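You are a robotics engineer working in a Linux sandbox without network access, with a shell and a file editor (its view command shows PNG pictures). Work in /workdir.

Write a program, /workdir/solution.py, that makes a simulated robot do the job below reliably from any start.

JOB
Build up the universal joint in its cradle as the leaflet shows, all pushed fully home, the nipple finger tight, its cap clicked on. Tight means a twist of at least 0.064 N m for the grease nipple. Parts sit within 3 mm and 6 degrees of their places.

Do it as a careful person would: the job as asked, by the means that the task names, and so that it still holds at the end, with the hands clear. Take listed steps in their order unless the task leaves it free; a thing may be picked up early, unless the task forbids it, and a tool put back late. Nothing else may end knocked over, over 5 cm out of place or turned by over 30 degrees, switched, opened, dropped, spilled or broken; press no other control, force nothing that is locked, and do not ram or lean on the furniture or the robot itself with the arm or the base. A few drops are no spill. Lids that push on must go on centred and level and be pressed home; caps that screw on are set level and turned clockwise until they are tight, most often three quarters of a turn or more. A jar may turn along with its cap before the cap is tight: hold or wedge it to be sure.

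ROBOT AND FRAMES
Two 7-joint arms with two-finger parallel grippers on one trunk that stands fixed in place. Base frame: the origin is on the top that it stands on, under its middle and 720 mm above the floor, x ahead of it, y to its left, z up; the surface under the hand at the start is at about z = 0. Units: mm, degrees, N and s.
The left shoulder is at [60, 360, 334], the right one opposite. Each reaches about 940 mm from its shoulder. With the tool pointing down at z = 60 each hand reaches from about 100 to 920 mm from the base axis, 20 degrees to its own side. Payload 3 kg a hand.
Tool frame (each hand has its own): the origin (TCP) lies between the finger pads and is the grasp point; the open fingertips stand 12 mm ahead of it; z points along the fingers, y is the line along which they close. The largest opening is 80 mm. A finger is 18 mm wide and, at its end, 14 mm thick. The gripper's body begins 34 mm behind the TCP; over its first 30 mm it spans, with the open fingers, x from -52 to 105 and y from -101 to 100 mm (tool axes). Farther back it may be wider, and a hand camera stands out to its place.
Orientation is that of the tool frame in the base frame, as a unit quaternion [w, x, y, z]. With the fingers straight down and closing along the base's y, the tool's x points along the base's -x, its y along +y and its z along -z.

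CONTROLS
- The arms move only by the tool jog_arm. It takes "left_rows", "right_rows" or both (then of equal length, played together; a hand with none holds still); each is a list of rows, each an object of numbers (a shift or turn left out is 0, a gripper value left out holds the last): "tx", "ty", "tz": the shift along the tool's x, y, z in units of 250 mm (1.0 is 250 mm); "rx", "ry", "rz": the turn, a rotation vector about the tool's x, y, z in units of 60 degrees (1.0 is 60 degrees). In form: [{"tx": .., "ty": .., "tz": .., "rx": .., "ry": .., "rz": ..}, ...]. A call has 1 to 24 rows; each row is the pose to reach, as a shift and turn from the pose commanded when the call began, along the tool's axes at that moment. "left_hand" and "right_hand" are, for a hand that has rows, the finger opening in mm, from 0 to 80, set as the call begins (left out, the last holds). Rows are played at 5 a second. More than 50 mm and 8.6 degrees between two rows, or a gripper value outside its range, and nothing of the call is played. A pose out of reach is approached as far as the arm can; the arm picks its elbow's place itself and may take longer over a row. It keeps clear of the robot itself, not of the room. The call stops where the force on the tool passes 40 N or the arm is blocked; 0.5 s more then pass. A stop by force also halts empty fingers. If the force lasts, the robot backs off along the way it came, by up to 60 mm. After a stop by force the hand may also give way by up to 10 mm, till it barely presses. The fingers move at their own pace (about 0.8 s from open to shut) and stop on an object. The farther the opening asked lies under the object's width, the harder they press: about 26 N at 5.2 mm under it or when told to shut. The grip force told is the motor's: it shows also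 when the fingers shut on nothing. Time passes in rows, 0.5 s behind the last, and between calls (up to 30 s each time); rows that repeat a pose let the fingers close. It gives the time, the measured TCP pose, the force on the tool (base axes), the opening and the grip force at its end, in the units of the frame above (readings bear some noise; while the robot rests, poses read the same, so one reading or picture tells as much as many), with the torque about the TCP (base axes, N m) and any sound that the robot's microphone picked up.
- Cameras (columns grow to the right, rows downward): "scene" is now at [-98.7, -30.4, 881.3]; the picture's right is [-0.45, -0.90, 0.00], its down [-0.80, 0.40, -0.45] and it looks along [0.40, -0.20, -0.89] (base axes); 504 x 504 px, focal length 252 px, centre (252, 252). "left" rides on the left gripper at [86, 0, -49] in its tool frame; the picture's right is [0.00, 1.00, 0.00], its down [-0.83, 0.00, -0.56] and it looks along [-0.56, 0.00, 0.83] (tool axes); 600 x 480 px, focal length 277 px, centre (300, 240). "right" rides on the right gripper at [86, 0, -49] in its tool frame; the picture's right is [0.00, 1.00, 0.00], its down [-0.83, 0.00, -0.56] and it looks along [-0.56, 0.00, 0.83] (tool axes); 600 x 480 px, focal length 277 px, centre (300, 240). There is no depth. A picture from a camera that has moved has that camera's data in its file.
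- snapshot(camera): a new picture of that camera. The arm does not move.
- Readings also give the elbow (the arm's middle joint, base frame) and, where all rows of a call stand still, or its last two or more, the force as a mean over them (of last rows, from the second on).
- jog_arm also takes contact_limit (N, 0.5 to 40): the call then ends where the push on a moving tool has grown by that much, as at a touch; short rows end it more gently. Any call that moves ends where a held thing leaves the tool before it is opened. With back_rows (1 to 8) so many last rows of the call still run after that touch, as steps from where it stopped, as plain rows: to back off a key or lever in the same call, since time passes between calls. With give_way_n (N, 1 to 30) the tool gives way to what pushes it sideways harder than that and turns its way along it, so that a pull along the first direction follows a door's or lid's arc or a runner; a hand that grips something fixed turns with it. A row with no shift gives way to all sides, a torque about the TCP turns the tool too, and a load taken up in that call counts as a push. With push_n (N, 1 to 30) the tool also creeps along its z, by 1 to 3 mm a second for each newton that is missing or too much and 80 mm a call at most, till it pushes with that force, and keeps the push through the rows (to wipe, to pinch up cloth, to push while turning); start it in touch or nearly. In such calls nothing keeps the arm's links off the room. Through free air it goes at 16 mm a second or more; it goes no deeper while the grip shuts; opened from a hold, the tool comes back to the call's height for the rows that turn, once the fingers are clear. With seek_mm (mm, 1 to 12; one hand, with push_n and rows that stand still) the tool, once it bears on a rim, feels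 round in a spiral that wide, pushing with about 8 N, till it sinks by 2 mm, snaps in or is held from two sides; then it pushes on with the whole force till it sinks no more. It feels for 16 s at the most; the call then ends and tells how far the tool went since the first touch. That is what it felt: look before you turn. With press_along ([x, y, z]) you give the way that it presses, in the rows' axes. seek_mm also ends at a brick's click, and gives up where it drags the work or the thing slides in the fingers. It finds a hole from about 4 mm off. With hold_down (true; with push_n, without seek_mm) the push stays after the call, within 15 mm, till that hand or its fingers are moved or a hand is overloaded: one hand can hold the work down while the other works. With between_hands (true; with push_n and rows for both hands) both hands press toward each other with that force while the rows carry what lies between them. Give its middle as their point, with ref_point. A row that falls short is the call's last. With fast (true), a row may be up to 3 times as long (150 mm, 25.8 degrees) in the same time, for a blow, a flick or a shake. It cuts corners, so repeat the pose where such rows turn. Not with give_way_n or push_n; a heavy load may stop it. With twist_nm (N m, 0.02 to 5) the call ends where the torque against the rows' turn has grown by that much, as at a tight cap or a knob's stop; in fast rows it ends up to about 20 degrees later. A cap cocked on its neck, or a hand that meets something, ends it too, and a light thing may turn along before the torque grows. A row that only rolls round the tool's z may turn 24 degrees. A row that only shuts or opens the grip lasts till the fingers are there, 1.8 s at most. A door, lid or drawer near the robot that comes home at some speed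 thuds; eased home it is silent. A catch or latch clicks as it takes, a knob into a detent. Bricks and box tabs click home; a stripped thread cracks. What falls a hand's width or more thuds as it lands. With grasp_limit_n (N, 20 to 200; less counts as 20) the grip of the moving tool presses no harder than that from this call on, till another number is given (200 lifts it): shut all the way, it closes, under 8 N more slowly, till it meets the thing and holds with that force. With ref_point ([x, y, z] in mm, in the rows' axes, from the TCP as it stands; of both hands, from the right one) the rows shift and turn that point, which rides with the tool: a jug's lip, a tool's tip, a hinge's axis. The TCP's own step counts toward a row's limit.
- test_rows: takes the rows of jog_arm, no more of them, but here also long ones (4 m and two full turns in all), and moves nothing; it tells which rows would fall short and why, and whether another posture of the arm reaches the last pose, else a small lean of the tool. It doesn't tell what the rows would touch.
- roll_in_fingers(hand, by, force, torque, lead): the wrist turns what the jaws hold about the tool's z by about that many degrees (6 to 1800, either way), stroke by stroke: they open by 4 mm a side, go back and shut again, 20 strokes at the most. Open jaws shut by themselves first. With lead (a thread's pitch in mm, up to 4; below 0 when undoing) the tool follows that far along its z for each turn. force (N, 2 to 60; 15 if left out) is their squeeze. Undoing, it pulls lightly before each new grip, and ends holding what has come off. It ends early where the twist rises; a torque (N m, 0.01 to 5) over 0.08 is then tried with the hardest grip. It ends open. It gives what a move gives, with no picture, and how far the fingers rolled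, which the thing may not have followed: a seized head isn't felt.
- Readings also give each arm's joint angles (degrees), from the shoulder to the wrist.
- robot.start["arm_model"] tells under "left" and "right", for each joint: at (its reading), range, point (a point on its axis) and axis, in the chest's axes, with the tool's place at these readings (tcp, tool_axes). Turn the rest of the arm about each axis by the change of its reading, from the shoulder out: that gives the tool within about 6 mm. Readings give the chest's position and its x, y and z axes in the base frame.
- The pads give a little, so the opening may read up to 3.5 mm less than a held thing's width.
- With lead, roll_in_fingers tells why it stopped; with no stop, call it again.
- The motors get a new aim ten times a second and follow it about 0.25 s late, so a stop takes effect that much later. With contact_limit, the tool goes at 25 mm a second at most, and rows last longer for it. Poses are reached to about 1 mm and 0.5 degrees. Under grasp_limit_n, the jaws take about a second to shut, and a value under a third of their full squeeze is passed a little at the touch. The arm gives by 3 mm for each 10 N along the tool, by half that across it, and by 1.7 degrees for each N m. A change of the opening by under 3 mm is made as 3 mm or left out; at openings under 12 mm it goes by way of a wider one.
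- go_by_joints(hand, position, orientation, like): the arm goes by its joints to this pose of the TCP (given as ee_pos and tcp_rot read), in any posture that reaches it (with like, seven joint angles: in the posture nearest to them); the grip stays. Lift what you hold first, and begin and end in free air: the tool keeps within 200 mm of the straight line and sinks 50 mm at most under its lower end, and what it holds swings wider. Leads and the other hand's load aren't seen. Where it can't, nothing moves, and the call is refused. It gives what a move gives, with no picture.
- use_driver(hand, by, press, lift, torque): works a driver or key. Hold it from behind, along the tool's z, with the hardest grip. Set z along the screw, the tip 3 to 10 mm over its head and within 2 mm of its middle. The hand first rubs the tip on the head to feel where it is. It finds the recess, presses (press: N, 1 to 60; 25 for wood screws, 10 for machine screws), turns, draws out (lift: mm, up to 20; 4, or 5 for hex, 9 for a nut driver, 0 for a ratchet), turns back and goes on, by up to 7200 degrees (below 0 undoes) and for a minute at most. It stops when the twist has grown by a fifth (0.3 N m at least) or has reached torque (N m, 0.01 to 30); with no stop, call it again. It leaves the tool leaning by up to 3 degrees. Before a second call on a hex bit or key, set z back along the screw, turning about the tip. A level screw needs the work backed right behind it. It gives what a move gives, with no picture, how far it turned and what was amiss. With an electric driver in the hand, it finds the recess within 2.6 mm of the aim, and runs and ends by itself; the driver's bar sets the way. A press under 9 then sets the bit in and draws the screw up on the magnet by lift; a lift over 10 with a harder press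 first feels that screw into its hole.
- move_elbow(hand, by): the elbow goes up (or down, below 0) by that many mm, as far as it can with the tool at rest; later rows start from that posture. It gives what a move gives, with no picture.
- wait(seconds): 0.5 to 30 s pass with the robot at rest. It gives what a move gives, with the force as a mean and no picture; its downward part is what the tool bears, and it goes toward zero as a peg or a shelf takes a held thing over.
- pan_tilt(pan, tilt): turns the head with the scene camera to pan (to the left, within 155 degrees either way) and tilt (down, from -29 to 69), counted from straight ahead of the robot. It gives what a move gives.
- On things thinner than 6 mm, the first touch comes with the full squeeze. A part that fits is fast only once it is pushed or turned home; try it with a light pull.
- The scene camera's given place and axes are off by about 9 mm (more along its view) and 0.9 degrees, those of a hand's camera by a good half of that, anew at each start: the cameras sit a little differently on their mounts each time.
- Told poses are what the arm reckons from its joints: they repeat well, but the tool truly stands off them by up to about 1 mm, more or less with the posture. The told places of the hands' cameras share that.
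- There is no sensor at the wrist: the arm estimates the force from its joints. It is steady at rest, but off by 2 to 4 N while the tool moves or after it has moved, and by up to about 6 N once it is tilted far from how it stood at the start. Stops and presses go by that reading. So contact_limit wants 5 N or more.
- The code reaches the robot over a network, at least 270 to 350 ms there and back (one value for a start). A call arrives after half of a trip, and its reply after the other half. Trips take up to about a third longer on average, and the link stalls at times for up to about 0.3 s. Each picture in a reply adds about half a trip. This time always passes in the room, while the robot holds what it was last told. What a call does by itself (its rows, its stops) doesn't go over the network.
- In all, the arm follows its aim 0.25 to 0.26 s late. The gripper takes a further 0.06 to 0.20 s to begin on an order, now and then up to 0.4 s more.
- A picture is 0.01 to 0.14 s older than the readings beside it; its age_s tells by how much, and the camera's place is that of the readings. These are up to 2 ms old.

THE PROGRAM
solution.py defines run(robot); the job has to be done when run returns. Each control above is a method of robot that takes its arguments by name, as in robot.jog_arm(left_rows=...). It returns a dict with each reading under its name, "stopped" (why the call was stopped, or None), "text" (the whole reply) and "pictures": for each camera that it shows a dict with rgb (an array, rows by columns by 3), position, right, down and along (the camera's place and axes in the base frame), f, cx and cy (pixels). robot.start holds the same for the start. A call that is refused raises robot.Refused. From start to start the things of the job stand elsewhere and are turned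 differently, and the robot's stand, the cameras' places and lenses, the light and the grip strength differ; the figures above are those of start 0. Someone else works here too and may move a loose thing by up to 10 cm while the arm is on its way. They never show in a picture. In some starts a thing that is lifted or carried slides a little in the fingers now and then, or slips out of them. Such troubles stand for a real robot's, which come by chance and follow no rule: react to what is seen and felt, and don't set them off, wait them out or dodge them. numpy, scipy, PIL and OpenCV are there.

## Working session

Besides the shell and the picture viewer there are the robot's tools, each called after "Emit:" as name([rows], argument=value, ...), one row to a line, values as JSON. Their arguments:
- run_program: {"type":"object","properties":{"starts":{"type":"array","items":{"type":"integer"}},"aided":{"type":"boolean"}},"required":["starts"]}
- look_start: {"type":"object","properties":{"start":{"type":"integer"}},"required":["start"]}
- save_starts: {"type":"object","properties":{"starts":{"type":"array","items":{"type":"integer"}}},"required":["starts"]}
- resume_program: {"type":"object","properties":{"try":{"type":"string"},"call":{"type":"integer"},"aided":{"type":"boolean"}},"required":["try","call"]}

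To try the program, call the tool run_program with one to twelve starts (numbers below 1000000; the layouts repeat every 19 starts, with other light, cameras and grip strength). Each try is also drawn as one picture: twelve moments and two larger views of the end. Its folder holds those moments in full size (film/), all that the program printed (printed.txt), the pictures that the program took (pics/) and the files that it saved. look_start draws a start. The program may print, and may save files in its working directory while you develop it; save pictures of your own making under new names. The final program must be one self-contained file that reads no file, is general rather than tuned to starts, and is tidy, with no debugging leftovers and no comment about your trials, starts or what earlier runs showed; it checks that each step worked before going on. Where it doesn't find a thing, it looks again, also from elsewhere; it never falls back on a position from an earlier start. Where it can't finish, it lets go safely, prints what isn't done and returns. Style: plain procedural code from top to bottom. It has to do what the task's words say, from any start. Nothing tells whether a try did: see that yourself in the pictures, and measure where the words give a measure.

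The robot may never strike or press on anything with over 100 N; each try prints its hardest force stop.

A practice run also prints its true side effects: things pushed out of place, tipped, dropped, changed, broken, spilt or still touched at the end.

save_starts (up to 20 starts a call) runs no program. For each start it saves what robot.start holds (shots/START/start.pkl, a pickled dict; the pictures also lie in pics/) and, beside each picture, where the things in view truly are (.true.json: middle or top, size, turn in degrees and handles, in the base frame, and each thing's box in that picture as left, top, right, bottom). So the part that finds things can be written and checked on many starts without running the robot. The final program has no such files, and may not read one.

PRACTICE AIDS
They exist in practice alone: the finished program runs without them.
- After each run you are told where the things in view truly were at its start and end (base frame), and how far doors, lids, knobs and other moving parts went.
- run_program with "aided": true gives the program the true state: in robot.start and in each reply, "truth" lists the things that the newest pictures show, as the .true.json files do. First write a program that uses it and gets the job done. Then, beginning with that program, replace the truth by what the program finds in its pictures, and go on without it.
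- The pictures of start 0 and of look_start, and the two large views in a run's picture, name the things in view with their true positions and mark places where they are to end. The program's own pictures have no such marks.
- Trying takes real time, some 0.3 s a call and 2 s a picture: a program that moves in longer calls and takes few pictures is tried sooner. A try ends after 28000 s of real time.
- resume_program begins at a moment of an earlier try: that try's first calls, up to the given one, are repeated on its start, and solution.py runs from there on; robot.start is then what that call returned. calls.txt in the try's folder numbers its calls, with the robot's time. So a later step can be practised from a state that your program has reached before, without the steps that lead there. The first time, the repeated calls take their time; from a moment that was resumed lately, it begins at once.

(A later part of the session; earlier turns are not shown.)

```bash
cd /workdir; sed -n '427,436p;483,750p' runs/045_start3040/log.txt | grep -av "goq" | cut -c1-210
```

```text
STEP cup [-0. -1. -0.] None kit 576.4 calls 293
   plan [-0. -1. -0.] 93 0.81 0.81
   begin left merit 0.81 at [ 299.  -413.3   40.8] z [-0.   -0.26 -0.97] x [ 1. -0. -0.]
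   resting v71 cup [ 300.98 -414.83   34.54] [1.97 0.11 0.05] [ 1.   -0.01 -0.01]      support 0.79 contrast 0.79
   jog l 586.3 [301.7, -413.3, 40.7] e [0.7, -0.2, -0.1, 0.4] F [2.0, 0.0, 1.9] op 50.9 0.0 J [68, 65, 6, 63, 0, 38, -110]   
   jog l 587.7 [302.0, -412.1, 40.7] e [1.0, 1.0, -0.1, 0.6] F [2.1, -1.8, 1.2] op 37.3 37.7 J [68, 65, 6, 63, 0, 38, -110]   stopped in row 1 (left hand): the force on the tool passed its limit a
   jog l 589.8 [301.9, -397.9, 112.8] e [0.2, 1.0, -1.1, 0.1] F [0.6, -1.4, 0.0] op 37.3 37.9 J [66, 54, 8, 73, 0, 39, -110]   
STEP cup [-0. -1. -0.] [-0. -1. -0.] left 589.8 calls 300
STEP nipple [0. 0. 1.] [0. 0. 1.] cross 652.2 calls 328
   begin left merit 0.97 at [ 280.  -186.   144.6] z [-0. -0. -1.] x [ 0.86 -0.51 -0.  ]
   cross v80 [ 279.66 -185.88   92.78] [-0.02  0.02 -0.78] 0.8
   seated v80 nipple [0. 0. 1.] 27.89 tilt 0.3      support 0.77 contrast 0.85
   jog l 661.6 [279.9, -186.3, 129.6] e [0.2, -0.4, 0.4, 0.1] F [1.9, 0.3, 2.3] op 27.7 0.1 J [61, 24, 7, 119, -4, 37, -140]   
   roll l 710.3 [279.9, -185.9, 126.7] e  F [2.1, -0.2, 2.5] op 26.3 0.2 J [31, 30, 38, 118, -28, 41, -125]  {'fingers rolled': 720.0, 'strokes': 5} 
   roll l 755.8 [279.8, -186.0, 124.4] e  F [2.9, 0.3, 0.6] op 26.5 0.1 J [30, 31, 39, 118, -30, 41, -94]  {'fingers rolled': 546.0, 'strokes': 5} the twist at the wrist rose to the torque asked for
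   jog l 757.6 [279.7, -185.9, 184.9] e [0.0, 0.1, 0.5, 0.0] F [0.5, 0.8, 0.0] op 26.5 0.0 J [26, 24, 44, 118, -23, 47, -98]   
   cross v82 [ 279.56 -186.23   92.77] [-0.04  0.11 -1.26] 0.85
   seated v82 nipple [0. 0. 1.] 23.78 tilt 0.3      support 0.82 contrast 0.87
   begin left merit 0.94 at [ 251.9 -129.9  189.6] z [ 0.28 -0.48 -0.83] x [ 0.41 -0.72  0.56]
   cross v83 [ 279.95 -186.09   92.56] [-0.    0.04 -1.31] 0.9
   seated v83 cup [-1. -0. -0.] 55.3 tilt 0.5      support 0.88 contrast 0.88
   cross v83 [ 279.97 -186.1    92.53] [-0.    0.03 -1.31] 0.89
   seated v83 cup [-0. -1. -0.] 55.8 tilt 0.3      support 0.84 contrast 0.84
   cross v83 [ 279.97 -186.09   92.5 ] [ 0.    0.03 -1.31] 0.89
   seated v83 cup [1. 0. 0.] 55.71 tilt 0.2      support 0.89 contrast 0.89
   cross v83 [ 279.99 -186.09   92.56] [ 0.    0.03 -1.3 ] 0.89
   seated v83 cup [0. 1. 0.] 55.5 tilt 0.6      support 0.82 contrast 0.82
STEP cap [0. 0. 1.] None None 766.3 calls 342
   begin left merit 0.96 at [ 248.1 -122.3  299.4] z [ 0.28 -0.48 -0.83] x [ 0.41 -0.72  0.56]
   kit [ 280.17 -186.74   94.22] [-0.05  0.03 -0.2 ] []
   begin left merit 0.72 at [ 328.7 -399.9  111.1] z [ 0.31 -0.58 -0.75] x [ 0.84 -0.21  0.51]
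   jog l 790.0 [328.6, -399.9, 110.8] e [-0.1, -0.0, -0.3, 0.1] F [2.0, -2.1, 0.4] op 79.9 0.1 J [79, 53, -12, 89, -9, -2, -118]   
   jog l 792.8 [428.9, -434.7, 111.7] e [-0.2, -0.1, 0.6, 0.2] F [1.9, -2.2, -0.6] op 79.9 0.1 J [65, 66, -1, 62, -8, 10, -130]   
   jog l 795.5 [449.9, -330.7, 111.5] e [-0.3, -0.2, 0.4, 0.1] F [3.8, -4.5, -0.4] op 79.9 0.0 J [57, 51, 2, 93, -12, -5, -132]   
   examined [ 421. -435.   25.] [85, 86, 87] None []
   loose cap 0.88 [0.88, 0.86, 0.79] [ 422.2 -434.5   22.2] [0. 0. 1.] [0.79 0.7  0.85] [1.   0.98 0.97]
STEP cap [0. 0. 1.] None kit 795.5 calls 355
   plan [0. 0. 1.] 120 0.91 0.91
   begin left merit 0.77 at [ 419.2 -429.3   31.9] z [ 0.32 -0.56 -0.77] x [ 0.38 -0.66  0.64]
   resting v88 cap [ 422.44 -434.23   22.23] [0.21 0.3  0.  ] [ 0.01 -0.    1.  ]      support 0.81 contrast 1.00
   jog l 815.8 [419.4, -431.6, 38.2] e [-0.1, -2.6, 6.2, 0.6] F [2.8, -2.2, -0.3] op 26.5 0.1 J [70, 76, -7, 56, 2, 9, -171]  {'the left forearm leant on something, up to 29 N': ''} 
   jog l 817.8 [400.1, -395.9, 77.6] e [-0.4, -0.2, -0.5, 0.3] F [2.5, -3.9, -0.3] op 26.5 0.1 J [71, 61, -7, 79, 0, 1, -170]  {'the left forearm leant on something, up to 32 N': ''} 
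STEP cap [0. 0. 1.] None None 817.8 calls 361
   begin left merit 0.93 at [ 220.5 -146.7  299.3] z [ 0.48 -0.28 -0.83] x [ 0.72 -0.41  0.56]
   kit [ 280.72 -186.8    94.17] [-0.05  0.03  0.97] []
   begin left merit 0.69 at [ 331.1 -405.   114.7] z [ 0.35 -0.56 -0.75] x [-0.24 -0.83  0.51]
   jog l 839.5 [330.8, -405.0, 114.9] e [-0.3, 0.0, 0.2, 0.2] F [3.1, -1.7, -0.8] op 79.9 0.1 J [72, 53, -6, 83, -44, 4, -164]   
   jog l 842.2 [432.3, -437.1, 114.4] e [-0.2, -0.0, -0.3, 0.1] F [1.7, -3.5, -1.0] op 79.9 0.0 J [57, 68, 11, 58, -38, 16, -187]   
   jog l 844.9 [450.5, -332.8, 115.0] e [-0.3, -0.4, 0.3, 0.2] F [3.7, -3.4, 0.9] op 79.9 0.1 J [54, 51, 2, 88, -47, -1, -176]   
   examined [ 428. -431.   25.] [90, 91, 92] None []
   loose cap 0.89 [0.89, 0.88, 0.74] [ 422.3 -433.5   22.2] [0. 0. 1.] [0.89 0.72 0.83] [0.82 0.97 1.  ]
STEP cap [0. 0. 1.] None kit 844.9 calls 375
   plan [0. 0. 1.] 123 0.94 0.94
   begin right merit 0.94 at [ 426.5 -429.3   31.9] z [-0.45 -0.45 -0.77] x [-0.54 -0.54  0.64]
   resting v93 cap [ 421.38 -433.64   22.17] [-0.9  -0.14 -0.  ] [0. 0. 1.]      support 0.76 contrast 0.97
   jog r 874.8 [426.0, -429.5, 32.0] e [0.4, -0.1, 0.1, 0.3] F [1.1, -1.3, -3.2] op 26.1 0.0 J [3, 24, -4, 139, -33, 52, -16]   
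   jog r 876.4 [425.9, -429.5, 32.0] e [0.3, -0.1, 0.1, 0.3] F [1.1, -1.3, -3.2] op 12.8 38.5 J [4, 24, -4, 139, -33, 52, -16]   
The cap has slipped out of the fingers.
   jog r 878.6 [450.3, -404.6, 94.2] e [-0.5, -0.3, 0.3, 0.3] F [0.1, -0.7, -3.8] op 0.0 28.7 J [5, 17, -1, 136, -28, 62, -20]   stopped in row 6 (right hand): the held thing left the tool; the comma
STEP cap [0. 0. 1.] [0. 0. 1.] None 878.6 calls 386
   begin right merit 0.96 at [ 315.8 -129.9  292.7] z [-0.28 -0.48 -0.83] x [-0.41 -0.72  0.56]
   kit [ 277.4  -186.55   94.37] [-0.05  0.03  1.08] []
   begin left merit 0.69 at [ 349.8 -387.4   99.9] z [ 0.35 -0.56 -0.75] x [-0.24 -0.83  0.51]
   jog l 908.4 [350.3, -387.0, 99.7] e [0.5, 0.4, -0.2, 0.3] F [4.0, -2.0, 2.5] op 79.9 0.2 J [71, 54, -8, 85, -46, 1, -164]   
   jog l 910.4 [386.6, -398.4, 103.9] e [-67.1, 11.6, 4.0, 0.3] F [1.3, -2.0, 0.4] op 79.9 0.1 J [64, 57, 0, 78, -44, 5, -172]  {'the left forearm leant on something, up to 37 N': '', 'hardest press of base, tr
   jog l 913.1 [461.9, -303.8, 99.5] e [-0.4, 0.2, -0.4, 0.3] F [1.7, -2.9, -0.6] op 79.9 0.0 J [55, 51, -2, 92, -50, -6, -172]  {'the left forearm leant on something, up to 24 N': '', 'hardest press of base, t
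   examined [ 443. -408.   10.] [95, 96, 97] None []
   loose cap 0.49 [0.49, 0.47, 0.38] [ 462.8 -408.6    3.9] [-0.21 -0.15  0.97] [0.29 0.36 0.7 ] [-0.05  0.53  0.93]
   begin left merit 0.43 at [ 346.3 -408.5   89.8] z [ 0.56 -0.35 -0.75] x [0.83 0.24 0.51]
   jog l 925.8 [346.6, -408.5, 90.0] e [0.3, -0.0, 0.2, 0.1] F [2.7, -3.4, -0.6] op 79.9 0.0 J [95, 64, -33, 77, -11, 17, -77]  {'hardest press of base, trunk or arm so far': '35 N'} 
   jog l 928.6 [451.7, -425.2, 89.5] e [0.5, 0.2, -0.3, 0.1] F [-0.5, -1.7, 1.5] op 79.9 0.0 J [78, 74, -25, 52, -10, 24, -87]  {'hardest press of base, trunk or arm so far': '35 N'} 
   jog l 931.3 [453.7, -322.3, 95.7] e [-0.4, -3.1, 5.9, 0.6] F [2.3, -4.9, 0.1] op 79.9 0.0 J [86, 57, -31, 91, -12, 4, -85]  {'the left forearm leant on something, up to 23 N': '', 'hardest press of base, tru
   examined [ 463. -409.    4.] [98, 99, 100] None []
   loose cap 0.76 [0.76, 0.74, 0.69] [ 461.6 -409.     6.6] [0.14 0.05 0.99] [0.48 0.73 0.64] [0.78 0.97 0.91]
STEP cap [0. 0. 1.] [0. 0. 1.] kit 931.3 calls 416
   plan [0. 0. 1.] 50 0.81 0.81
   begin right merit 0.81 at [ 457.1 -408.8   16.9] z [ 0.29 -0.02 -0.96] x [0.96 0.06 0.28]
   resting v101 cap [ 462.25 -409.      6.62] [ 0.6  -0.04  0.02] [0.14 0.04 0.99]      support 0.75 contrast 0.89
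   jog r 958.5 [453.8, -409.0, 30.2] e [-3.9, -0.1, 10.3, 0.5] F [-2.0, 1.5, 2.3] op 26.1 0.8 J [18, 24, -14, 142, 128, 3, 55]  {'hardest press of base, trunk or arm so far': '35 N'} stopped in row 12 (right ha
   jog r 960.4 [436.7, -407.3, 87.4] e [0.2, 0.5, -0.3, 0.2] F [-4.1, -0.8, 0.8] op 25.9 0.1 J [5, 11, 2, 152, 107, -4, 77]  {'hardest press of base, trunk or arm so far': '35 N'} 
STEP cap [0. 0. 1.] [0. 0. 1.] None 960.4 calls 427
   begin right merit 0.96 at [ 344.4 -188.9  292.9] z [-0.56  0.   -0.83] x [-0.83  0.    0.56]
   kit [ 301.24 -165.81   94.56] [-0.04  0.04  1.03] []
   begin left merit 0.67 at [ 369.5 -388.5   96.5] z [ 0.56 -0.35 -0.75] x [0.83 0.24 0.51]
   jog l 989.5 [369.4, -387.7, 96.9] e [-0.1, 0.8, 0.4, 0.2] F [3.0, -2.4, 1.2] op 79.9 0.0 J [73, 55, -6, 78, -56, 23, -54]  {'hardest press of base, trunk or arm so far': '35 N'} 
   jog l 992.2 [474.4, -404.7, 96.6] e [-0.1, 0.4, 0.1, 0.2] F [1.3, -3.8, 1.0] op 79.9 0.1 J [62, 68, 1, 56, -48, 27, -73]  {'hardest press of base, trunk or arm so far': '35 N'} 
   jog l 994.9 [476.8, -298.7, 96.7] e [-0.2, 0.1, 0.2, 0.2] F [3.6, -4.7, 1.4] op 79.9 0.1 J [64, 50, -11, 88, -61, 11, -55]  {'hardest press of base, trunk or arm so far': '35 N'} 
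   examined [ 486. -388.   11.] [103, 104, 105] None []
   loose cap 0.9 [0.9, 0.9, 0.7] [ 463.6 -408.7    7. ] [0.02 0.01 1.  ] [0.8  0.92 0.78] [0.89 0.99 0.97]
STEP cap [0. 0. 1.] [0. 0. 1.] kit 994.9 calls 446
   plan [0. 0. 1.] 109 1.09 1.09
   begin right merit 1.09 at [ 468.4 -408.7   30.9] z [-0.42 -0.   -0.91] x [-0.91 -0.    0.42]
   resting v106 cap [ 463.76 -407.83    6.99] [ 0.18  0.82 -0.02] [0.01 0.01 1.  ]      support 0.65 contrast 0.98
   jog r 1023.5 [468.7, -407.9, 31.3] e [0.2, -0.1, 0.4, 0.3] F [-1.2, 0.1, 0.7] op 25.9 0.1 J [-3, 25, -3, 135, -2, 45, -4]  {'hardest press of base, trunk or arm so far': '35 N'} 
   jog r 1025.2 [468.8, -407.9, 30.9] e [0.3, -0.1, 0.0, 0.3] F [-1.4, -1.5, 0.3] op 0.0 30.1 J [-3, 25, -3, 135, -2, 45, -4]  {'hardest press of base, trunk or arm so far': '35 N'} 
   jog r 1028.2 [493.1, -407.3, 85.4] e [-0.5, 0.4, 0.0, 0.3] F [-2.6, -1.1, 0.0] op 25.9 0.1 J [-3, 19, -2, 131, -2, 54, -4]  {'hardest press of base, trunk or arm so far': '35 N'} 
STEP cap [0. 0. 1.] [0. 0. 1.] None 1028.2 calls 457
   begin right merit 0.98 at [ 360.4 -136.8  293.1] z [-0.48 -0.28 -0.83] x [-0.72 -0.41  0.56]
   kit [ 299.77 -167.83   94.85] [-0.03  0.05  0.95] []
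   begin left merit 0.69 at [ 371.8 -378.8  111.8] z [ 0.31 -0.58 -0.75] x [ 0.84 -0.21  0.51]
   jog l 1054.4 [372.2, -378.8, 111.4] e [0.4, -0.0, -0.4, 0.2] F [3.5, -2.5, 0.7] op 79.9 0.0 J [62, 53, 1, 85, -50, 1, -90]  {'hardest press of base, trunk or arm so far': '35 N'} 
   jog l 1057.1 [474.7, -406.4, 112.4] e [0.3, 0.2, 0.6, 0.2] F [2.9, -1.9, -0.5] op 79.9 0.0 J [48, 68, 20, 62, -43, 14, -115]  {'hardest press of base, trunk or arm so far': '35 N'} 
   jog l 1059.9 [488.5, -300.4, 111.1] e [0.1, 0.8, -0.7, 0.2] F [1.8, -3.2, -0.9] op 79.9 0.0 J [42, 52, 11, 89, -50, -2, -106]  {'hardest press of base, trunk or arm so far': '35 N'} 
   examined [ 462. -410.   26.] [108, 109, 110] None []
   loose cap 0.67 [0.53, 0.67, 0.58] [ 464.3 -407.3   15.5] [0.18 0.1  0.98] [0.42 0.65 0.47] [0.83 0.86 0.74]
STEP cap [0. 0. 1.] [0. 0. 1.] kit 1059.9 calls 475
   plan None 285 -0.87 0.63
   begin right merit 0.63 at [ 468.6 -404.2   27.7] z [ 0.01  0.08 -1.  ] x [-0.73 -0.68 -0.06]
   resting v111 cap [ 458.15 -412.98   15.45] [-6.16 -5.66 -0.02] [0.18 0.09 0.98]      support 0.64 contrast 0.57
   jog r 1090.0 [462.6, -410.3, 30.7] e [0.2, -0.4, 0.0, 0.4] F [-2.0, 0.4, 1.2] op 25.9 0.0 J [-9, 19, 4, 152, 22, 10, -70]  {'hardest press of base, trunk or arm so far': '35 N'} 
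   jog r 1093.0 [462.3, -410.7, 27.0] e [-0.1, -0.8, 3.3, 0.4] F [-0.8, 1.5, 2.7] op 25.9 0.4 J [-9, 20, 4, 152, 22, 9, -71]  {'hardest press of base, trunk or arm so far': '35 N'} stopped in row 11 (right hand
   jog r 1094.9 [461.5, -410.3, 28.0] e [-0.8, 0.4, 1.0, 0.1] F [-3.0, -0.3, 3.9] op 0.0 29.1 J [-9, 20, 4, 152, 22, 9, -70]  {'hardest press of base, trunk or arm so far': '35 N'} 
   jog r 1097.9 [461.0, -415.0, 87.1] e [-0.9, 0.9, 0.3, 0.2] F [-2.6, 0.3, 0.0] op 25.9 0.1 J [-6, 8, -1, 154, 16, 19, -65]  {'hardest press of base, trunk or arm so far': '35 N'} 
STEP cap [0. 0. 1.] [0. 0. 1.] None 1097.9 calls 489
   begin right merit 0.98 at [ 337.2 -111.7  293.4] z [-0.28 -0.48 -0.83] x [-0.41 -0.72  0.56]
   kit [ 297.  -170.4   95.1] [-0.03  0.06  1.01] []
   begin left merit 0.66 at [ 355.3 -373.    98.8] z [ 0.39 -0.68 -0.62] x [ 0.31 -0.53  0.79]
   jog l 1126.2 [355.1, -372.3, 99.0] e [-0.2, 0.7, 0.2, 0.2] F [4.5, -1.6, 0.3] op 79.9 0.0 J [56, 54, 10, 78, -122, 8, -62]  {'hardest press of base, trunk or arm so far': '35 N'} 
   jog l 1128.9 [458.1, -403.5, 100.9] e [1.0, 0.1, 2.1, 0.2] F [4.3, -3.2, 0.4] op 79.9 0.0 J [50, 69, 12, 59, -82, 2, -111]  {'the left forearm leant on something, up to 33 N': '', 'hardest press of base, tru
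   jog l 1131.7 [473.7, -298.2, 98.9] e [-0.1, 0.4, 0.1, 0.2] F [2.5, -3.8, -1.0] op 79.9 0.1 J [38, 56, 19, 76, -140, 2, -59]  {'the left forearm leant on something, up to 6 N': '', 'hardest press of base, tru
   examined [ 456. -415.   26.] [113, 114, 115] None []
   loose cap 0.6 [0.48, 0.43, 0.6] [ 463.6 -409.    15.1] [ 0.04 -0.08  1.  ] [0.32 0.68 0.34] [0.67 1.   0.74]
   begin left merit 0.68 at [ 368.6 -385.6  104.6] z [ 0.35 -0.56 -0.75] x [-0.24 -0.83  0.51]
   jog l 1143.8 [368.6, -384.5, 104.4] e [0.0, 1.1, -0.2, 0.3] F [4.3, -2.9, -0.8] op 79.9 0.0 J [65, 54, -2, 83, -52, 3, -162]  {'hardest press of base, trunk or arm so far': '35 N'} 
   jog l 1146.6 [470.9, -412.1, 105.0] e [-0.5, 0.5, 0.4, 0.3] F [2.3, -3.1, 0.0] op 79.9 0.0 J [50, 69, 16, 59, -44, 15, -187]  {'hardest press of base, trunk or arm so far': '35 N'} 
   jog l 1150.1 [484.4, -306.6, 104.7] e [-0.1, 0.5, 0.1, 0.3] F [4.5, -2.7, 1.1] op 79.9 0.0 J [47, 53, 6, 88, -54, -2, -174]  {'hardest press of base, trunk or arm so far': '35 N'} 
   examined [ 464. -409.   15.] [116, 117, 118] None []
   loose cap 0.92 [0.92, 0.92, 0.71] [ 463.8 -408.5    8.1] [0. 0. 1.] [0.85 0.85 0.9 ] [0.71 0.98 1.  ]
STEP cap [0. 0. 1.] [0. 0. 1.] kit 1150.1 calls 517
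   plan [0. 0. 1.] 0 -9 -2
STEP cap [0. 0. 1.] [0. 0. 1.] None 1150.1 calls 517
   begin left merit 0.97 at [ 268.9 -103.3  300.2] z [ 0.28 -0.48 -0.83] x [ 0.41 -0.72  0.56]
   kit [ 290.85 -174.3    95.24] [-0.02  0.06  0.62] []
   begin left merit 0.31 at [ 329.8 -388.2   78.9] z [ 0.62 -0.55 -0.56] x [ 0.02 -0.7   0.71]
   jog l 1177.4 [329.7, -388.3, 78.9] e [-0.1, -0.1, -0.0, 0.2] F [3.3, -2.6, -1.0] op 79.9 0.1 J [67, 55, 5, 81, -109, 27, -86]  {'hardest press of base, trunk or arm so far': '35 N'} 
   jog l 1180.1 [432.0, -417.2, 82.0] e [-0.3, -1.1, 3.1, 0.4] F [2.1, -4.3, 0.3] op 79.9 0.0 J [60, 68, 6, 59, -98, 20, -106]  {'the left forearm leant on something, up to 19 N': '', 'hardest press of base, tr
   jog l 1182.8 [446.3, -310.7, 79.2] e [-0.1, 0.0, 0.3, 0.2] F [3.2, -5.2, -1.1] op 79.9 0.1 J [59, 52, 0, 84, -126, 18, -73]  {'the left forearm leant on something, up to 14 N': '', 'hardest press of base, tr
   examined [ 456. -413.   11.] [120, 121, 122] None []
   loose cap 0.9 [0.9, 0.9, 0.74] [ 464.1 -408.5    8.2] [0. 0. 1.] [0.78 0.86 0.84] [0.55 0.98 1.  ]
STEP cap [0. 0. 1.] [0. 0. 1.] kit 1182.8 calls 531
   plan [0. 0. 1.] 30 0.95 0.95
   begin right merit 0.95 at [ 471.1 -382.5   17.6] z [-0.39 -0.   -0.92] x [-0.92 -0.    0.39]
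   resting v123 cap [ 462.57 -408.15    8.24] [-1.51  0.39 -0.  ] [-0.  0.  1.]      support 0.87 contrast 1.00
   jog r 1208.3 [469.9, -381.9, 18.5] e [0.4, 0.2, 0.9, 0.2] F [-1.4, 0.3, 0.3] op 78.1 0.0 J [-2, 26, -1, 136, -1, 41, -2]  {'hardest press of base, trunk or arm so far': '35 N'} 
   jog r 1210.6 [469.8, -382.0, 18.4] e [0.3, 0.1, 0.8, 0.2] F [-1.4, 0.3, 0.2] op 12.4 37.8 J [-2, 26, -1, 136, -1, 41, -2]  {'hardest press of base, trunk or arm so far': '35 N'} 
   jog r 1212.6 [490.4, -382.2, 88.9] e [-0.4, -0.3, 0.6, 0.3] F [-1.5, 0.8, -2.9] op 12.4 38.1 J [-2, 18, -1, 134, -1, 52, -2]  {'hardest press of base, trunk or arm so far': '35 N'} 
STEP cap [0. 0. 1.] [0. 0. 1.] right 1212.6 calls 543
   begin right merit 0.78 at [ 300.5 -164.7  150.7] z [-0.34 -0.19 -0.92] x [-0.8  -0.45  0.39]
   held v124 cap [-0.24 -0.01  0.22] [-0.1  0.1 -0. ]  0.76
   cross v124 [ 293.82 -169.56   93.98] [ 0.02 -0.01 -0.32] 0.76
   jog r 1220.9 [299.6, -165.5, 152.3] e [-0.4, 0.6, 0.8, 0.1] F [0.7, -0.2, -0.7] op 12.4 38.0 J [25, -9, 13, 156, 6, 55, 3]  {'hardest press of base, trunk or arm so far': '35 N'} 
   cross v125 [ 294.44 -169.49   93.87] [ 0.04 -0.06 -0.13] 0.69
   jog r 1228.2 [300.6, -166.1, 138.3] e [0.0, -0.1, 5.9, 0.1] F [-1.4, -0.1, -0.2] op 12.4 37.6 J [24, -6, 14, 157, 6, 52, 4]  {'heard': 'snap', 'hardest press of base, trunk or arm so far': '35 N'} stopped in
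   taken to 33.87 snap
   jog r 1231.1 [320.4, -154.9, 193.1] e [-0.6, -0.3, -0.4, 0.0] F [-1.3, 0.4, -1.3] op 23.6 0.0 J [24, -11, 13, 151, 6, 63, 3]  {'hardest press of base, trunk or arm so far': '35 N'} 
   cross v126 [ 294.22 -169.58   93.65] [ 0.01 -0.03 -0.35] 0.73
   seated v126 cap [0. 0. 1.] 35.64 tilt 0.3      support 0.74 contrast 1.00
STEP cap [0. 0. 1.] [0. 0. 1.] cross 1231.1 calls 552
   begin left merit 0.89 at [ 294.2 -169.6  154.3] z [ 0.  0. -1.] x [-1.    0.01 -0.  ]
   cross v127 [ 294.91 -168.8    93.45] [ 0.03 -0.04  0.02] 0.71
   jog l 1247.8 [295.2, -168.6, 154.4] e [0.3, 0.2, 0.3, 0.2] F [1.6, -1.0, 2.5] op 0.0 29.3 J [72, 20, -6, 121, 4, 40, 64]  {'hardest press of base, trunk or arm so far': '35 N'} 
   jog l 1251.9 [295.3, -168.5, 146.4] e [0.4, 0.3, 7.9, 0.2] F [1.0, 0.0, 3.2] op 0.0 29.3 J [72, 20, -6, 121, 4, 39, 63]  {'hardest press of base, trunk or arm so far': '35 N'} stopped in row 16 (left hand): 
   pushed to 33.95 [1.  0.  3.2]
   jog l 1254.9 [294.0, -169.0, 210.2] e [-0.8, -0.1, -0.2, 0.2] F [2.5, 0.2, 0.3] op 0.0 29.4 J [72, 14, -6, 120, 2, 47, 64]  {'hardest press of base, trunk or arm so far': '35 N'} 
   cross v128 [ 294.94 -169.27   93.39] [ 0.05 -0.02 -0.08] 0.74
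   seated v128 cap [0. 0. 1.] 34.03 tilt 0.2      support 0.87 contrast 0.72
   begin left merit 0.94 at [ 357.6 -173.5  190.2] z [-0.56  0.   -0.83] x [-0.83  0.    0.56]
   cross v129 [ 295.21 -169.14   94.15] [ 0.05 -0.02 -0.31] 0.72
   seated v129 cup [-1. -0. -0.] 54.8 tilt 0.3      support 0.89 contrast 0.89
   cross v129 [ 295.2  -169.13   94.2 ] [ 0.05 -0.01 -0.29] 0.72
   seated v129 cup [-0. -1. -0.] 54.32 tilt 0.5      support 0.52 contrast 0.52
   cross v129 [ 295.22 -169.16   94.29] [ 0.03 -0.02 -0.26] 0.76
   seated v129 cup [1. 0. 0.] 54.24 tilt 0.5      support 0.45 contrast 0.45
   cross v129 [ 295.25 -169.18   94.38] [ 0.02 -0.02 -0.33] 0.83
   seated v129 cup [0. 1. 0.] 55.8 tilt 0.2      support 0.80 contrast 0.80
STEP cup [1. 0. 0.] [1. 0. 0.] None 1259.0 calls 565
   begin left merit 0.94 at [ 366.4 -173.5  301.2] z [-0.56  0.   -0.83] x [-0.83  0.    0.56]
   kit [ 290.18 -173.87   95.42] [-0.04  0.08  0.45] []
```

View /workdir/runs/045_start3040/film.png

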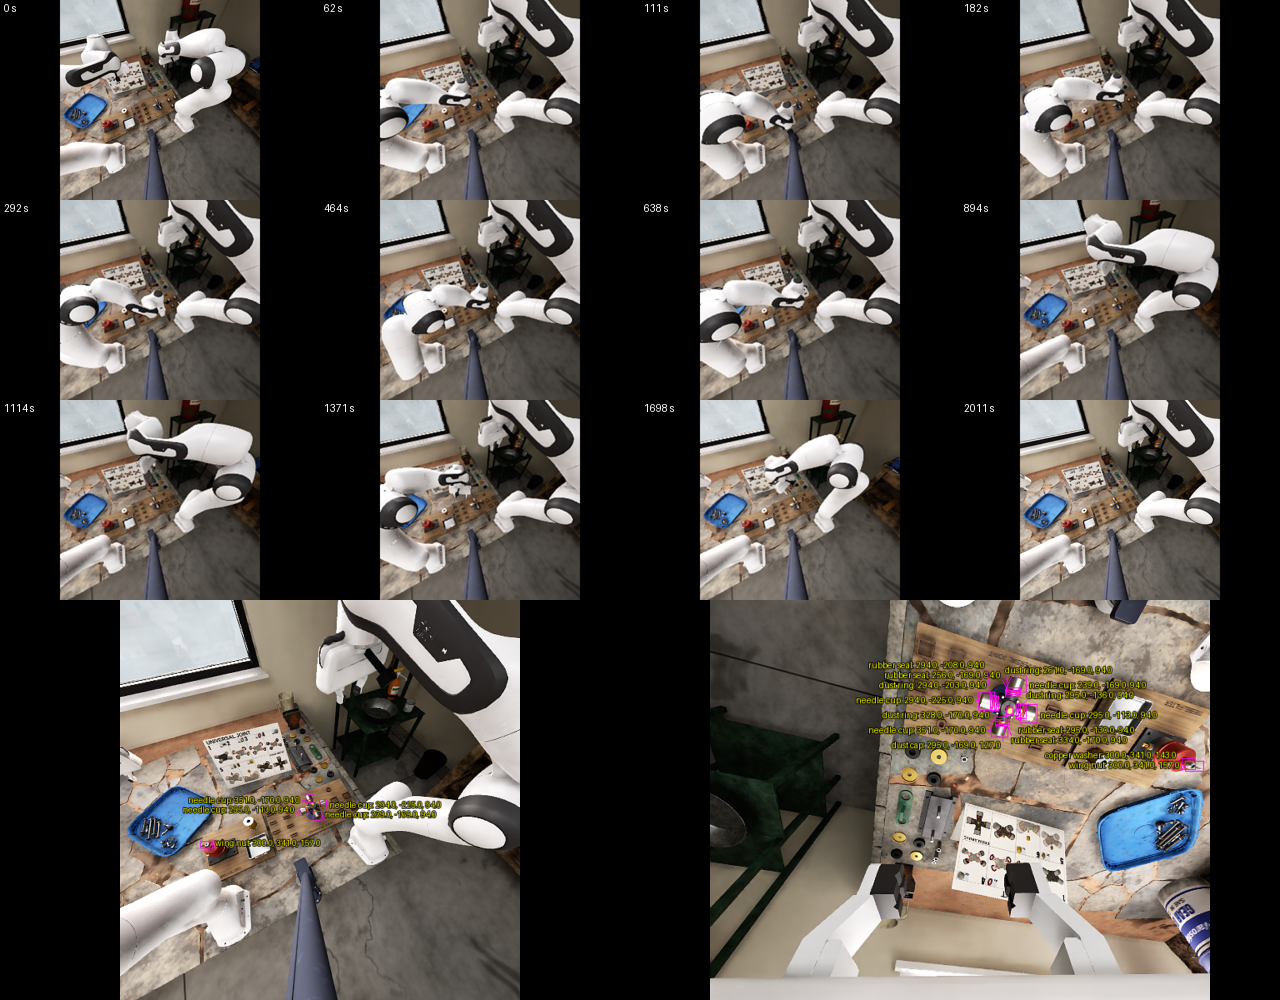

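```bash
cd /workdir; grep -a "leant on\|touched\|brush" runs/0[345]*/log.txt | sed 's/ e \[.*J / J /' | cut -c1-220 | head -60; grep -aho "{'[a-z ,]*" runs/04*/log.txt runs/03[5-9]*/log.txt | sed 's/up to.*//' | sort | uniq -c
```

```text
runs/045_start3040/log.txt:   jog l 815.8 [419.4, -431.6, 38.2] J [70, 76, -7, 56, 2, 9, -171]  {'the left forearm leant on something, up to 29 N': ''} 
runs/045_start3040/log.txt:   jog l 817.8 [400.1, -395.9, 77.6] J [71, 61, -7, 79, 0, 1, -170]  {'the left forearm leant on something, up to 32 N': ''} 
runs/045_start3040/log.txt:   jog l 910.4 [386.6, -398.4, 103.9] J [64, 57, 0, 78, -44, 5, -172]  {'the left forearm leant on something, up to 37 N': '', 'hardest press of base, trunk or arm so far': '35 N'} stopped in r
runs/045_start3040/log.txt:   jog l 913.1 [461.9, -303.8, 99.5] J [55, 51, -2, 92, -50, -6, -172]  {'the left forearm leant on something, up to 24 N': '', 'hardest press of base, trunk or arm so far': '35 N'} 
runs/045_start3040/log.txt:   jog l 931.3 [453.7, -322.3, 95.7] J [86, 57, -31, 91, -12, 4, -85]  {'the left forearm leant on something, up to 23 N': '', 'hardest press of base, trunk or arm so far': '35 N'} 
runs/045_start3040/log.txt:   goq l 941.2 [516.4, -169.4, 407.0] J [58, 10, -9, 106, -5, 33, -54] 1 {'the left forearm leant on something, up to 17 N': '', 'hardest press of base, trunk or arm so far': '35 N'} 
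runs/045_start3040/log.txt:   jog l 1128.9 [458.1, -403.5, 100.9] J [50, 69, 12, 59, -82, 2, -111]  {'the left forearm leant on something, up to 33 N': '', 'hardest press of base, trunk or arm so far': '35 N'} 
runs/045_start3040/log.txt:   jog l 1131.7 [473.7, -298.2, 98.9] J [38, 56, 19, 76, -140, 2, -59]  {'the left forearm leant on something, up to 6 N': '', 'hardest press of base, trunk or arm so far': '35 N'} 
runs/045_start3040/log.txt:   jog l 1180.1 [432.0, -417.2, 82.0] J [60, 68, 6, 59, -98, 20, -106]  {'the left forearm leant on something, up to 19 N': '', 'hardest press of base, trunk or arm so far': '35 N'} 
runs/045_start3040/log.txt:   jog l 1182.8 [446.3, -310.7, 79.2] J [59, 52, 0, 84, -126, 18, -73]  {'the left forearm leant on something, up to 14 N': '', 'hardest press of base, trunk or arm so far': '35 N'} 
     75 {'fingers rolled
    248 {'hardest press of base, trunk or arm so far
     41 {'heard
      1 {'kind
      1 {'right hand out of reach, approached as far as the arm can
     15 {'stopped 
     10 {'the left forearm leant on something, 
```

```bash
cd /workdir; sed -n '747,1010p' runs/045_start3040/log.txt | grep -av "goq\|jog" | cut -c1-200; cat dev/mock_all.sh; sed -n 1,200p dev/mock.py | head -80
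```

```text
STEP cup [1. 0. 0.] [1. 0. 0.] None 1259.0 calls 565
   begin left merit 0.94 at [ 366.4 -173.5  301.2] z [-0.56  0.   -0.83] x [-0.83  0.    0.56]
   kit [ 290.18 -173.87   95.42] [-0.04  0.08  0.45] []
   begin left merit 0.94 at [ 358.2 -174.   191.3] z [-0.56  0.   -0.83] x [-0.83  0.    0.56]
   cross v131 [ 295.32 -169.41   94.34] [-0.04 -0.02 -0.31] 0.83
   seated v131 cup [1. 0. 0.] 54.06 tilt 0.2      support 0.45 contrast 0.45
   begin left merit 0.91 at [ 385.8 -185.8  123.2] z [-0.28 -0.48 -0.83] x [-0.41 -0.72  0.56]
   examined [ 349. -168.   26.] [132, 133, 134] None [('needle cup', [384.0, -178.0, 29.0], -173.0, 0)]
   loose cup 0.29 [0.21, 0.26, 0.29] [ 327.5 -164.4   39.2] [-0.95 -0.25  0.18] [0.2  0.4  0.51] [0.2 0.2 0.2]
   begin left merit 0.93 at [ 411.9 -136.5  213.1] z [-0.48 -0.28 -0.83] x [-0.72 -0.41  0.56]
   spotted v135 [(1.04, [384.0, -179.0, 30.0]), (1.02, [384.0, -179.0, 30.0]), (0.42, [310.0, -249.0, 30.0]), (0.41, [311.0, -249.0, 30.0])]
   begin left merit 0.94 at [ 372.9 -142.   213.2] z [-0.48 -0.28 -0.83] x [-0.72 -0.41  0.56]
   spotted v136 [(0.4, [310.0, -249.0, 30.0]), (0.37, [311.0, -249.0, 30.0]), (0.32, [384.0, -179.0, 30.0]), (0.29, [384.0, -179.0, 30.0])]
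   begin left merit 0.96 at [367.3 -42.4 213.1] z [-0.48  0.28 -0.83] x [-0.72  0.41  0.56]
   spotted v137 [(0.24, [469.0, -40.0, 20.0]), (0.12, [475.0, -14.0, 20.0]), (0.09, [462.0, 54.0, 20.0]), (0.06, [468.0, -160.0, 20.0])]
   begin right merit 0.97 at [ 365.5 -379.1  206.8] z [-0.48  0.28 -0.83] x [-0.72  0.41  0.56]
   spotted v138 [(0.83, [309.0, -249.0, 30.0]), (0.83, [308.0, -249.0, 30.0]), (0.73, [384.0, -179.0, 30.0]), (0.71, [384.0, -179.0, 30.0])]
   begin left merit 0.89 at [ 380.9 -185.7  126.7] z [-0.   -0.56 -0.83] x [-0.   -0.83  0.56]
   examined [ 384. -179.   30.] [139, 140, 141] None [('needle cup', [384.0, -178.0, 29.0], -173.0, 0)]
   loose cup 0.81 [0.8, 0.81, 0.53] [ 384.4 -178.5   29.9] [ 0.  0. -1.] [0.88 0.79 0.81] [0.79 0.79 0.79]
STEP cup [1. 0. 0.] [1. 0. 0.] kit 1451.4 calls 614
   plan None 116 0.39 0.39
   begin right merit 0.36 at [ 388.1 -183.2   37.7] z [-0.35  0.46 -0.82] x [ 0.5  -0.65 -0.57]
   resting v142 cup [ 384.36 -178.89   29.02] [-0.08 -0.39 -0.9 ] [-0.  0. -1.]      support 0.86 contrast 0.86
STEP cup [1. 0. 0.] None right 1490.6 calls 625
   begin right merit 0.60 at [ 320.3 -402.4   44.3] z [-0.82 -0.01 -0.57] x [-0.57 -0.    0.82]
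   held v143 cup [-1.08 -0.04  0.77] [-0.1 -1.   0.1]  0.81
STEP cup [1. 0. 0.] None None 1513.6 calls 634
   begin right merit 0.98 at [ 354.2 -139.8  294.6] z [-0.48 -0.28 -0.83] x [-0.72 -0.41  0.56]
   kit [ 288.07 -172.7    95.76] [-0.03  0.09  0.55] []
   begin left merit 0.90 at [ 276.8 -355.4  123.5] z [-0.28 -0.48 -0.83] x [-0.41 -0.72  0.56]
   examined [ 312. -402.   27.] [145, 146, 147] None []
   loose cup 0.72 [0.72, 0.28, 0.35] [ 317.6 -396.9   36.6] [-0.89  0.04  0.45] [0.81 0.76 0.69] [0.69 0.69 0.69]
STEP cup [1. 0. 0.] None kit 1545.6 calls 652
   plan [1. 0. 0.] 156 0.95 0.95
   begin left merit 0.90 at [ 321.5 -394.9   44.1] z [-0.12 -0.24 -0.96] x [-0.99 -0.04  0.13]
   resting v148 cup [ 317.65 -396.76   36.45] [ 0.02  0.18 -0.12] [-0.9   0.05  0.44]      support 0.85 contrast 0.85
STEP cup [1. 0. 0.] [1. 0. 0.] left 1567.7 calls 658
   begin left merit 0.82 at [ 376.  -169.6  103.7] z [-0.34  0.01 -0.94] x [ 0.94  0.   -0.34]
   held v149 cup [-0.54  0.07  0.14] [-0.1 -0.4 -0.4]  0.85
   cross v149 [ 295.97 -169.1    94.53] [-0.03 -0.01 -0.76] 0.79
   cross v150 [ 295.54 -169.17   93.84] [-0.02 -0.04 -1.72] 0.75
   held v150 cup [-0.14  0.06  0.32] [-0.1  0.9 -0.4]  0.8
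   taken to 54.16 
   cross v151 [ 295.75 -169.5    93.99] [-0.05  0.01 -0.84] 0.79
   seated v151 cup [1. 0. 0.] 55.82 tilt 0.5      support 0.84 contrast 0.84
STEP cup [-0. -1. -0.] [-0. -1. -0.] None 1590.0 calls 668
   begin left merit 0.97 at [ 263.9 -105.7  300.8] z [ 0.28 -0.48 -0.83] x [ 0.41 -0.72  0.56]
   kit [ 290.86 -174.96   95.78] [-0.04  0.09  0.49] []
   begin left merit 0.95 at [ 267.3 -113.1  190.8] z [ 0.28 -0.48 -0.83] x [ 0.41 -0.72  0.56]
   cross v153 [ 294.88 -169.73   93.87] [ 0.03  0.08 -0.88] 0.86
   seated v153 cup [-0. -1. -0.] 53.91 tilt 0.3      support 0.52 contrast 0.52
   begin left merit 0.77 at [ 218.5 -207.3  140.7] z [ 0.09 -0.15 -0.98] x [ 0.49 -0.85  0.17]
   examined [ 294. -225.   27.] [154, 155, 156] None [('needle cup', [309.0, -251.0, 29.0], -159.0, 0)]
   loose cup 0.49 [0.45, 0.43, 0.49] [ 309.5 -246.8   32.6] [ 0.02  0.34 -0.94] [0.48 0.57 0.48] [0.48 0.48 0.48]
   begin left merit 0.77 at [ 235.7 -243.2  146.5] z [ 0.09 -0.15 -0.98] x [ 0.49 -0.85  0.17]
   examined [ 310. -247.   33.] [157, 158, 159] None [('needle cup', [309.0, -251.0, 29.0], -159.0, 0)]
   loose cup 0.74 [0.74, 0.74, 0.64] [ 309.6 -250.7   30.3] [ 0.  0. -1.] [0.78 0.71 0.82] [0.71 0.71 0.71]
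STEP cup [-0. -1. -0.] [-0. -1. -0.] kit 1643.1 calls 696
   plan None 231 -0.79 0.71
   drag 0.65
   begin right merit 0.64 at [ 344.5 -221.5   60. ] z [-0.46  0.54 -0.71] x [-0.5   0.5   0.71]
   resting v160 cup [ 309.48 -249.71   30.12] [-0.12  0.97 -0.16] [ 0.    0.01 -1.  ]      support 0.69 contrast 0.69
STEP cup [-0. -1. -0.] [-0. -1. -0.] None 1694.5 calls 711
   begin right merit 0.98 at [ 353.7 -140.1  294.2] z [-0.48 -0.28 -0.83] x [-0.72 -0.41  0.56]
   kit [ 287.79 -172.77   96.06] [-0.03  0.12  0.57] []
   begin left merit 0.75 at [ 250.9 -271.7  140.9] z [-0.15  0.09 -0.98] x [-0.85  0.49  0.17]
   examined [ 307. -247.   27.] [164, 165, 166] None []
   loose cup 0.33 [0.33, 0.3, 0.15] [ 312.5 -260.9   51.5] [-0.93  0.12 -0.36] [0.29 0.51 0.32] [0.29 0.29 0.29]
   begin left merit 0.93 at [ 376.9 -251.5  213.9] z [-0.56  0.   -0.83] x [-0.83  0.    0.56]
   spotted v167 [(1.04, [347.0, -272.0, 31.0]), (0.94, [347.0, -274.0, 31.0]), (0.57, [351.0, -274.0, 31.0]), (0.56, [351.0, -274.0, 31.0])]
   begin left merit 0.93 at [ 378.  -176.9  213.8] z [-0.56  0.   -0.83] x [-0.83  0.    0.56]
   spotted v168 [(0.54, [347.0, -272.0, 31.0]), (0.49, [347.0, -274.0, 31.0]), (0.26, [310.0, -187.0, 31.0]), (0.18, [351.0, -278.0, 31.0])]
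   begin left merit 0.96 at [364.7 -41.5 213.7] z [-0.48  0.28 -0.83] x [-0.72  0.41  0.56]
   spotted v169 [(0.25, [469.0, -41.0, 21.0]), (0.15, [474.0, -15.0, 21.0]), (0.08, [470.0, -207.0, 21.0]), (0.07, [461.0, 55.0, 21.0])]
   begin right merit 0.97 at [ 363.7 -378.3  207.4] z [-0.48  0.28 -0.83] x [-0.72  0.41  0.56]
   spotted v170 [(1.02, [347.0, -272.0, 31.0]), (0.8, [345.0, -274.0, 31.0]), (0.45, [351.0, -274.0, 31.0]), (0.4, [351.0, -274.0, 31.0])]
   begin right merit 0.91 at [ 341.2 -307.7  120.9] z [-0.56  0.   -0.83] x [-0.83  0.    0.56]
   examined [ 347. -272.   31.] [171, 172, 173] None []
   loose cup 0.83 [0.83, 0.83, 0.82] [ 345.9 -272.7   30.6] [ 0.  0. -1.] [0.82 0.88 0.82] [0.82 0.82 0.82]
STEP cup [-0. -1. -0.] [-0. -1. -0.] kit 1866.5 calls 756
   plan None 128 0.41 0.41
   begin right merit 0.41 at [ 351.3 -275.    38.3] z [-0.53  0.22 -0.82] x [ 0.76 -0.31 -0.57]
   resting v174 cup [ 347.73 -273.7    29.42] [ 1.87 -0.99 -1.14] [-0.01  0.   -1.  ]      support 0.87 contrast 0.87
STEP cup [-0. -1. -0.] None right 1897.5 calls 764
   begin right merit 0.60 at [ 317.5 -401.5   44.8] z [-0.82 -0.01 -0.57] x [-0.57 -0.    0.82]
   held v175 cup [-0.77  0.02  0.45] [ 0.1 -3.7 -0.1]  0.69
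STEP cup [-0. -1. -0.] None None 1915.4 calls 771
   begin right merit 0.98 at [ 330.2 -114.   294.5] z [-0.28 -0.48 -0.83] x [-0.41 -0.72  0.56]
   kit [ 289.76 -175.55   96.28] [-0.04  0.15  0.52] []
   begin left merit 0.81 at [ 278.2 -357.7  124.1] z [-0.28 -0.48 -0.83] x [-0.41 -0.72  0.56]
   examined [ 313. -404.   27.] [177, 178, 179] None []
   loose cup 0.74 [0.38, 0.74, 0.35] [ 318.  -397.3   37.5] [-0.9  -0.01  0.44] [0.89 0.71 0.74] [0.71 0.71 0.71]
STEP cup [-0. -1. -0.] None kit 1947.2 calls 789
   plan [-0. -1. -0.] 136 1.04 1.04
   begin left merit 1.04 at [ 321.7 -395.    45. ] z [-0.09 -0.24 -0.97] x [ 0.99  0.1  -0.12]
   resting v180 cup [ 318.01 -397.16   37.22] [ 0.03  0.11 -0.23] [-0.91 -0.    0.42]      support 0.76 contrast 0.76
STEP cup [-0. -1. -0.] [-0. -1. -0.] left 1973.5 calls 796
   begin left merit 0.81 at [ 292.8 -251.3  102.9] z [ 0.    0.34 -0.94] x [0.02 0.94 0.34]
   held v181 cup [-0.1   0.09  0.32] [-0.1  1.2  0.2]  0.86
   cross v181 [ 295.6  -169.6    93.59] [-0.04  0.06 -0.89] 0.73
   cross v182 [ 295.74 -169.2    94.48] [ 0.16 -0.07 -0.86] 0.54
   held v182 cup [-0.39 -0.06  0.16] [-0.  -0.   0.1]  0.89
   taken to 55.75 
   cross v183 [ 295.12 -168.99   93.36] [ 0.09  0.15 -0.84] 0.83
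   seated v183 cup [-0. -1. -0.] 55.35 tilt 0.5      support 0.83 contrast 0.83
   begin left merit 0.94 at [ 290.9 -231.6  190.1] z [ 0.    0.56 -0.83] x [0.   0.83 0.56]
   cross v184 [ 295.08 -169.13   93.66] [ 0.05  0.09 -0.8 ] 0.86
   seated v184 cup [-1. -0. -0.] 54.83 tilt 0.3      support 0.87 contrast 0.87
   cross v184 [ 295.08 -169.13   93.65] [ 0.06  0.09 -0.8 ] 0.85
   seated v184 cup [-0. -1. -0.] 55.3 tilt 0.4      support 0.83 contrast 0.83
   cross v184 [ 295.09 -169.13   93.65] [ 0.05  0.09 -0.8 ] 0.86
   seated v184 cup [1. 0. 0.] 55.53 tilt 0.7      support 0.94 contrast 0.94
   cross v184 [ 295.12 -169.14   93.77] [ 0.05  0.07 -0.8 ] 0.85
   seated v184 cup [0. 1. 0.] 55.98 tilt 0.3      support 0.84 contrast 0.84
#!/bin/bash
cd /workdir
one(){ python3 dev/mock.py $@ > /tmp/mock_$1_$2.txt 2>&1; echo "layout $@: $(grep -a '   plan' /tmp/mock_$1_$2.txt | awk '{printf "%s%s ",($2=="None"?"D":""),$NF}') | $(grep -ac '^STEP' /tmp/mock_$1_$2.txt) steps; $(tail -3 /tmp/mock_$1_$2.txt | tr '\n' ' ' | cut -c1-110)"; }
(one 0 0 142 -248; one 50 0 -149 -131; one 0 -50 -14 -88; one 0 -150 0 79) & (one 50 -50 75 -114; one 0 -100 60 26; one 50 -100 67 -38); wait
# mock.py dx dy [capx capy] : runs the planning with a kinematic stand-in and no pictures
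import sys,pickle,glob,time,os
for f in sorted(glob.glob('/workdir/src/[0-8]*.py'))+['/workdir/src/dev_helpers.py','/workdir/src/90_run.py']: exec(compile(open(f).read(),f,'exec'))
np.set_printoptions(precision=2,suppress=True,linewidth=200)
A=[float(a) for a in sys.argv[1:] if a!='v']; VERBOSE[0]='v' in sys.argv
KIT=(np.array([280.+A[0],-186.2+A[1],94.2]),np.eye(3)); CAP=np.array(A[2:4] or [67,-38.])
class Mock:
    class Refused(Exception): pass
    def __init__(s):
        s.start=pickle.load(open('/workdir/shots/0/start.pkl','rb')); s.t=0; s.cpu=time.process_time(); s.think=0; s.hold=0
        s.q={h:np.array(s.start[h+'_joint angles']) for h in HANDS}; s.op={h:80. for h in HANDS}; s.cmd={}
    def reply(s,dt,**k):
        c=time.process_time()-s.cpu; s.think+=c; s.t+=dt+c
        if parts_on(*HANDS): s.hold+=dt+c
        r={'t':round(s.t,1),'stopped':None,'text':'',**k}
        for h in HANDS:
            p,R=s.cmd.get(h) or tool_at(h,s.q[h]); x,y,z,w=Rotation.from_matrix(R).as_quat()
            r.update({h+'_ee_pos':p.round(1).tolist(),h+'_tcp_rot':[w,x,y,z],h+'_opening':s.op[h],h+'_grip_force':20,h+'_wrist_force':[0,0,0],h+'_joint angles':s.q[h].tolist()})
        s.cpu=time.process_time(); return r
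    def go_by_joints(s,hand,position,orientation,like):
        d=abs(np.array(like)-s.q[hand]).max(); s.q[hand]=np.array(like); s.cmd[hand]=None; return s.reply(1.2+d/45)
    def test_rows(s,**k): s.t+=.35; return {'text':'ok'}
    def jog_arm(s,**k):
        t0=time.process_time()
        h='left' if 'left_rows' in k else 'right'; rows=k[h+'_rows']; assert 1<=len(rows)<=24
        base=s.cmd.get(h) or tool_at(h,s.q[h]); last=base; dt=.9
        for r in rows:
            p=compose(base,(np.array([r['tx'],r['ty'],r['tz']])*250,turn(np.array([r['rx'],r['ry'],r['rz']])*60)))
            d=length(p[0]-last[0]); assert d<=50 and length(turn_vector(p[1]@last[1].T))<=8.6; last=p
            dt+=max(.2,d/25 if 'contact_limit' in k else 0)
        Q=postures(h,last)
        if len(Q): s.q[h]=Q[length(Q-s.q[h]).argmin()]
        else: print('OUT OF REACH',last[0])
        s.cmd[h]=last; o=k.get(h+'_hand'); extra={}
        if o is not None:
            near=[p for p in parts_on('kit','cross') if length(pose_of(p)[0]-last[0])<30 and not p['home']]
            s.op[h]=max(o,width_in(near[0]['kind'],compose(inverse(pose_of(near[0])),last))-.7) if near else o
        if k.get('contact_limit')==16: extra['heard']='snap'
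        s.cpu+=time.process_time()-t0
        return s.reply(dt,**extra)
    def roll_in_fingers(s,hand,**k):
        s.cmd[hand]=shifted(s.cmd[hand],-Z*2.5); return s.reply(90,stopped='torque asked')
R=Mock()
def take_view(robot,camera): R.t+=.5; PICS[0]+=1; return {'camera':camera}
PICS=[0]
def find_kit(robot):
    STATE['kit']=STATE['cross']=KIT; STATE['level']=94.2
    for hand in HANDS[::-1]:
        centre, own_side = STATE["cross"][0], -Y @ MIRROR[hand]
        targets = [(centre + own_side * 70, 350), (centre, 250), (centre + X * 45, 200), (centre - own_side * 35, 185)]
        assert look_from_above(robot, [hand], targets, (80, 55, 20, 70))
    return [1]
def spot(v,k,m):
    p=KIT[0]+np.r_[CAP,BOARD_TOP+7]; p[2]-=15*(off_board(p)>0); return [(1,(p,np.eye(3)))]
def measure_cross(v): return True
def measure_kit(v): pass
def find_cross_again(robot,hands): return look_from_above(robot, hands, [(STATE['cross'][0], 300)])[0]
def measure_resting(v,p): return True
def measure_held(v,p,c=()): return True
def examine(robot,kind,guess):
    assert look_from_above(robot,HANDS,[(guess+unit((guess-STATE['cross'][0])*[1,1,0]+X)*o+np.cross(Z,unit((guess-STATE['cross'][0])*[1,1,0]+X))*s_,190) for o,s_ in ((0,-70),(80,0),(0,70))],[80]*3)
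    return 1,(pose_of([p for p in STATE['parts'] if p['on'] is None][0]))
def measure_seated(v,p,lo,hi,d=0):
    note_pose(p,'cross',seat(p['seat'],max(distance_out(pose_of(p),p['seat']),HOME[p['kind']]))); return True
def to_log(): pass
run(R); print('think',R.think,'hold',R.hold,'pics',PICS[0])
```

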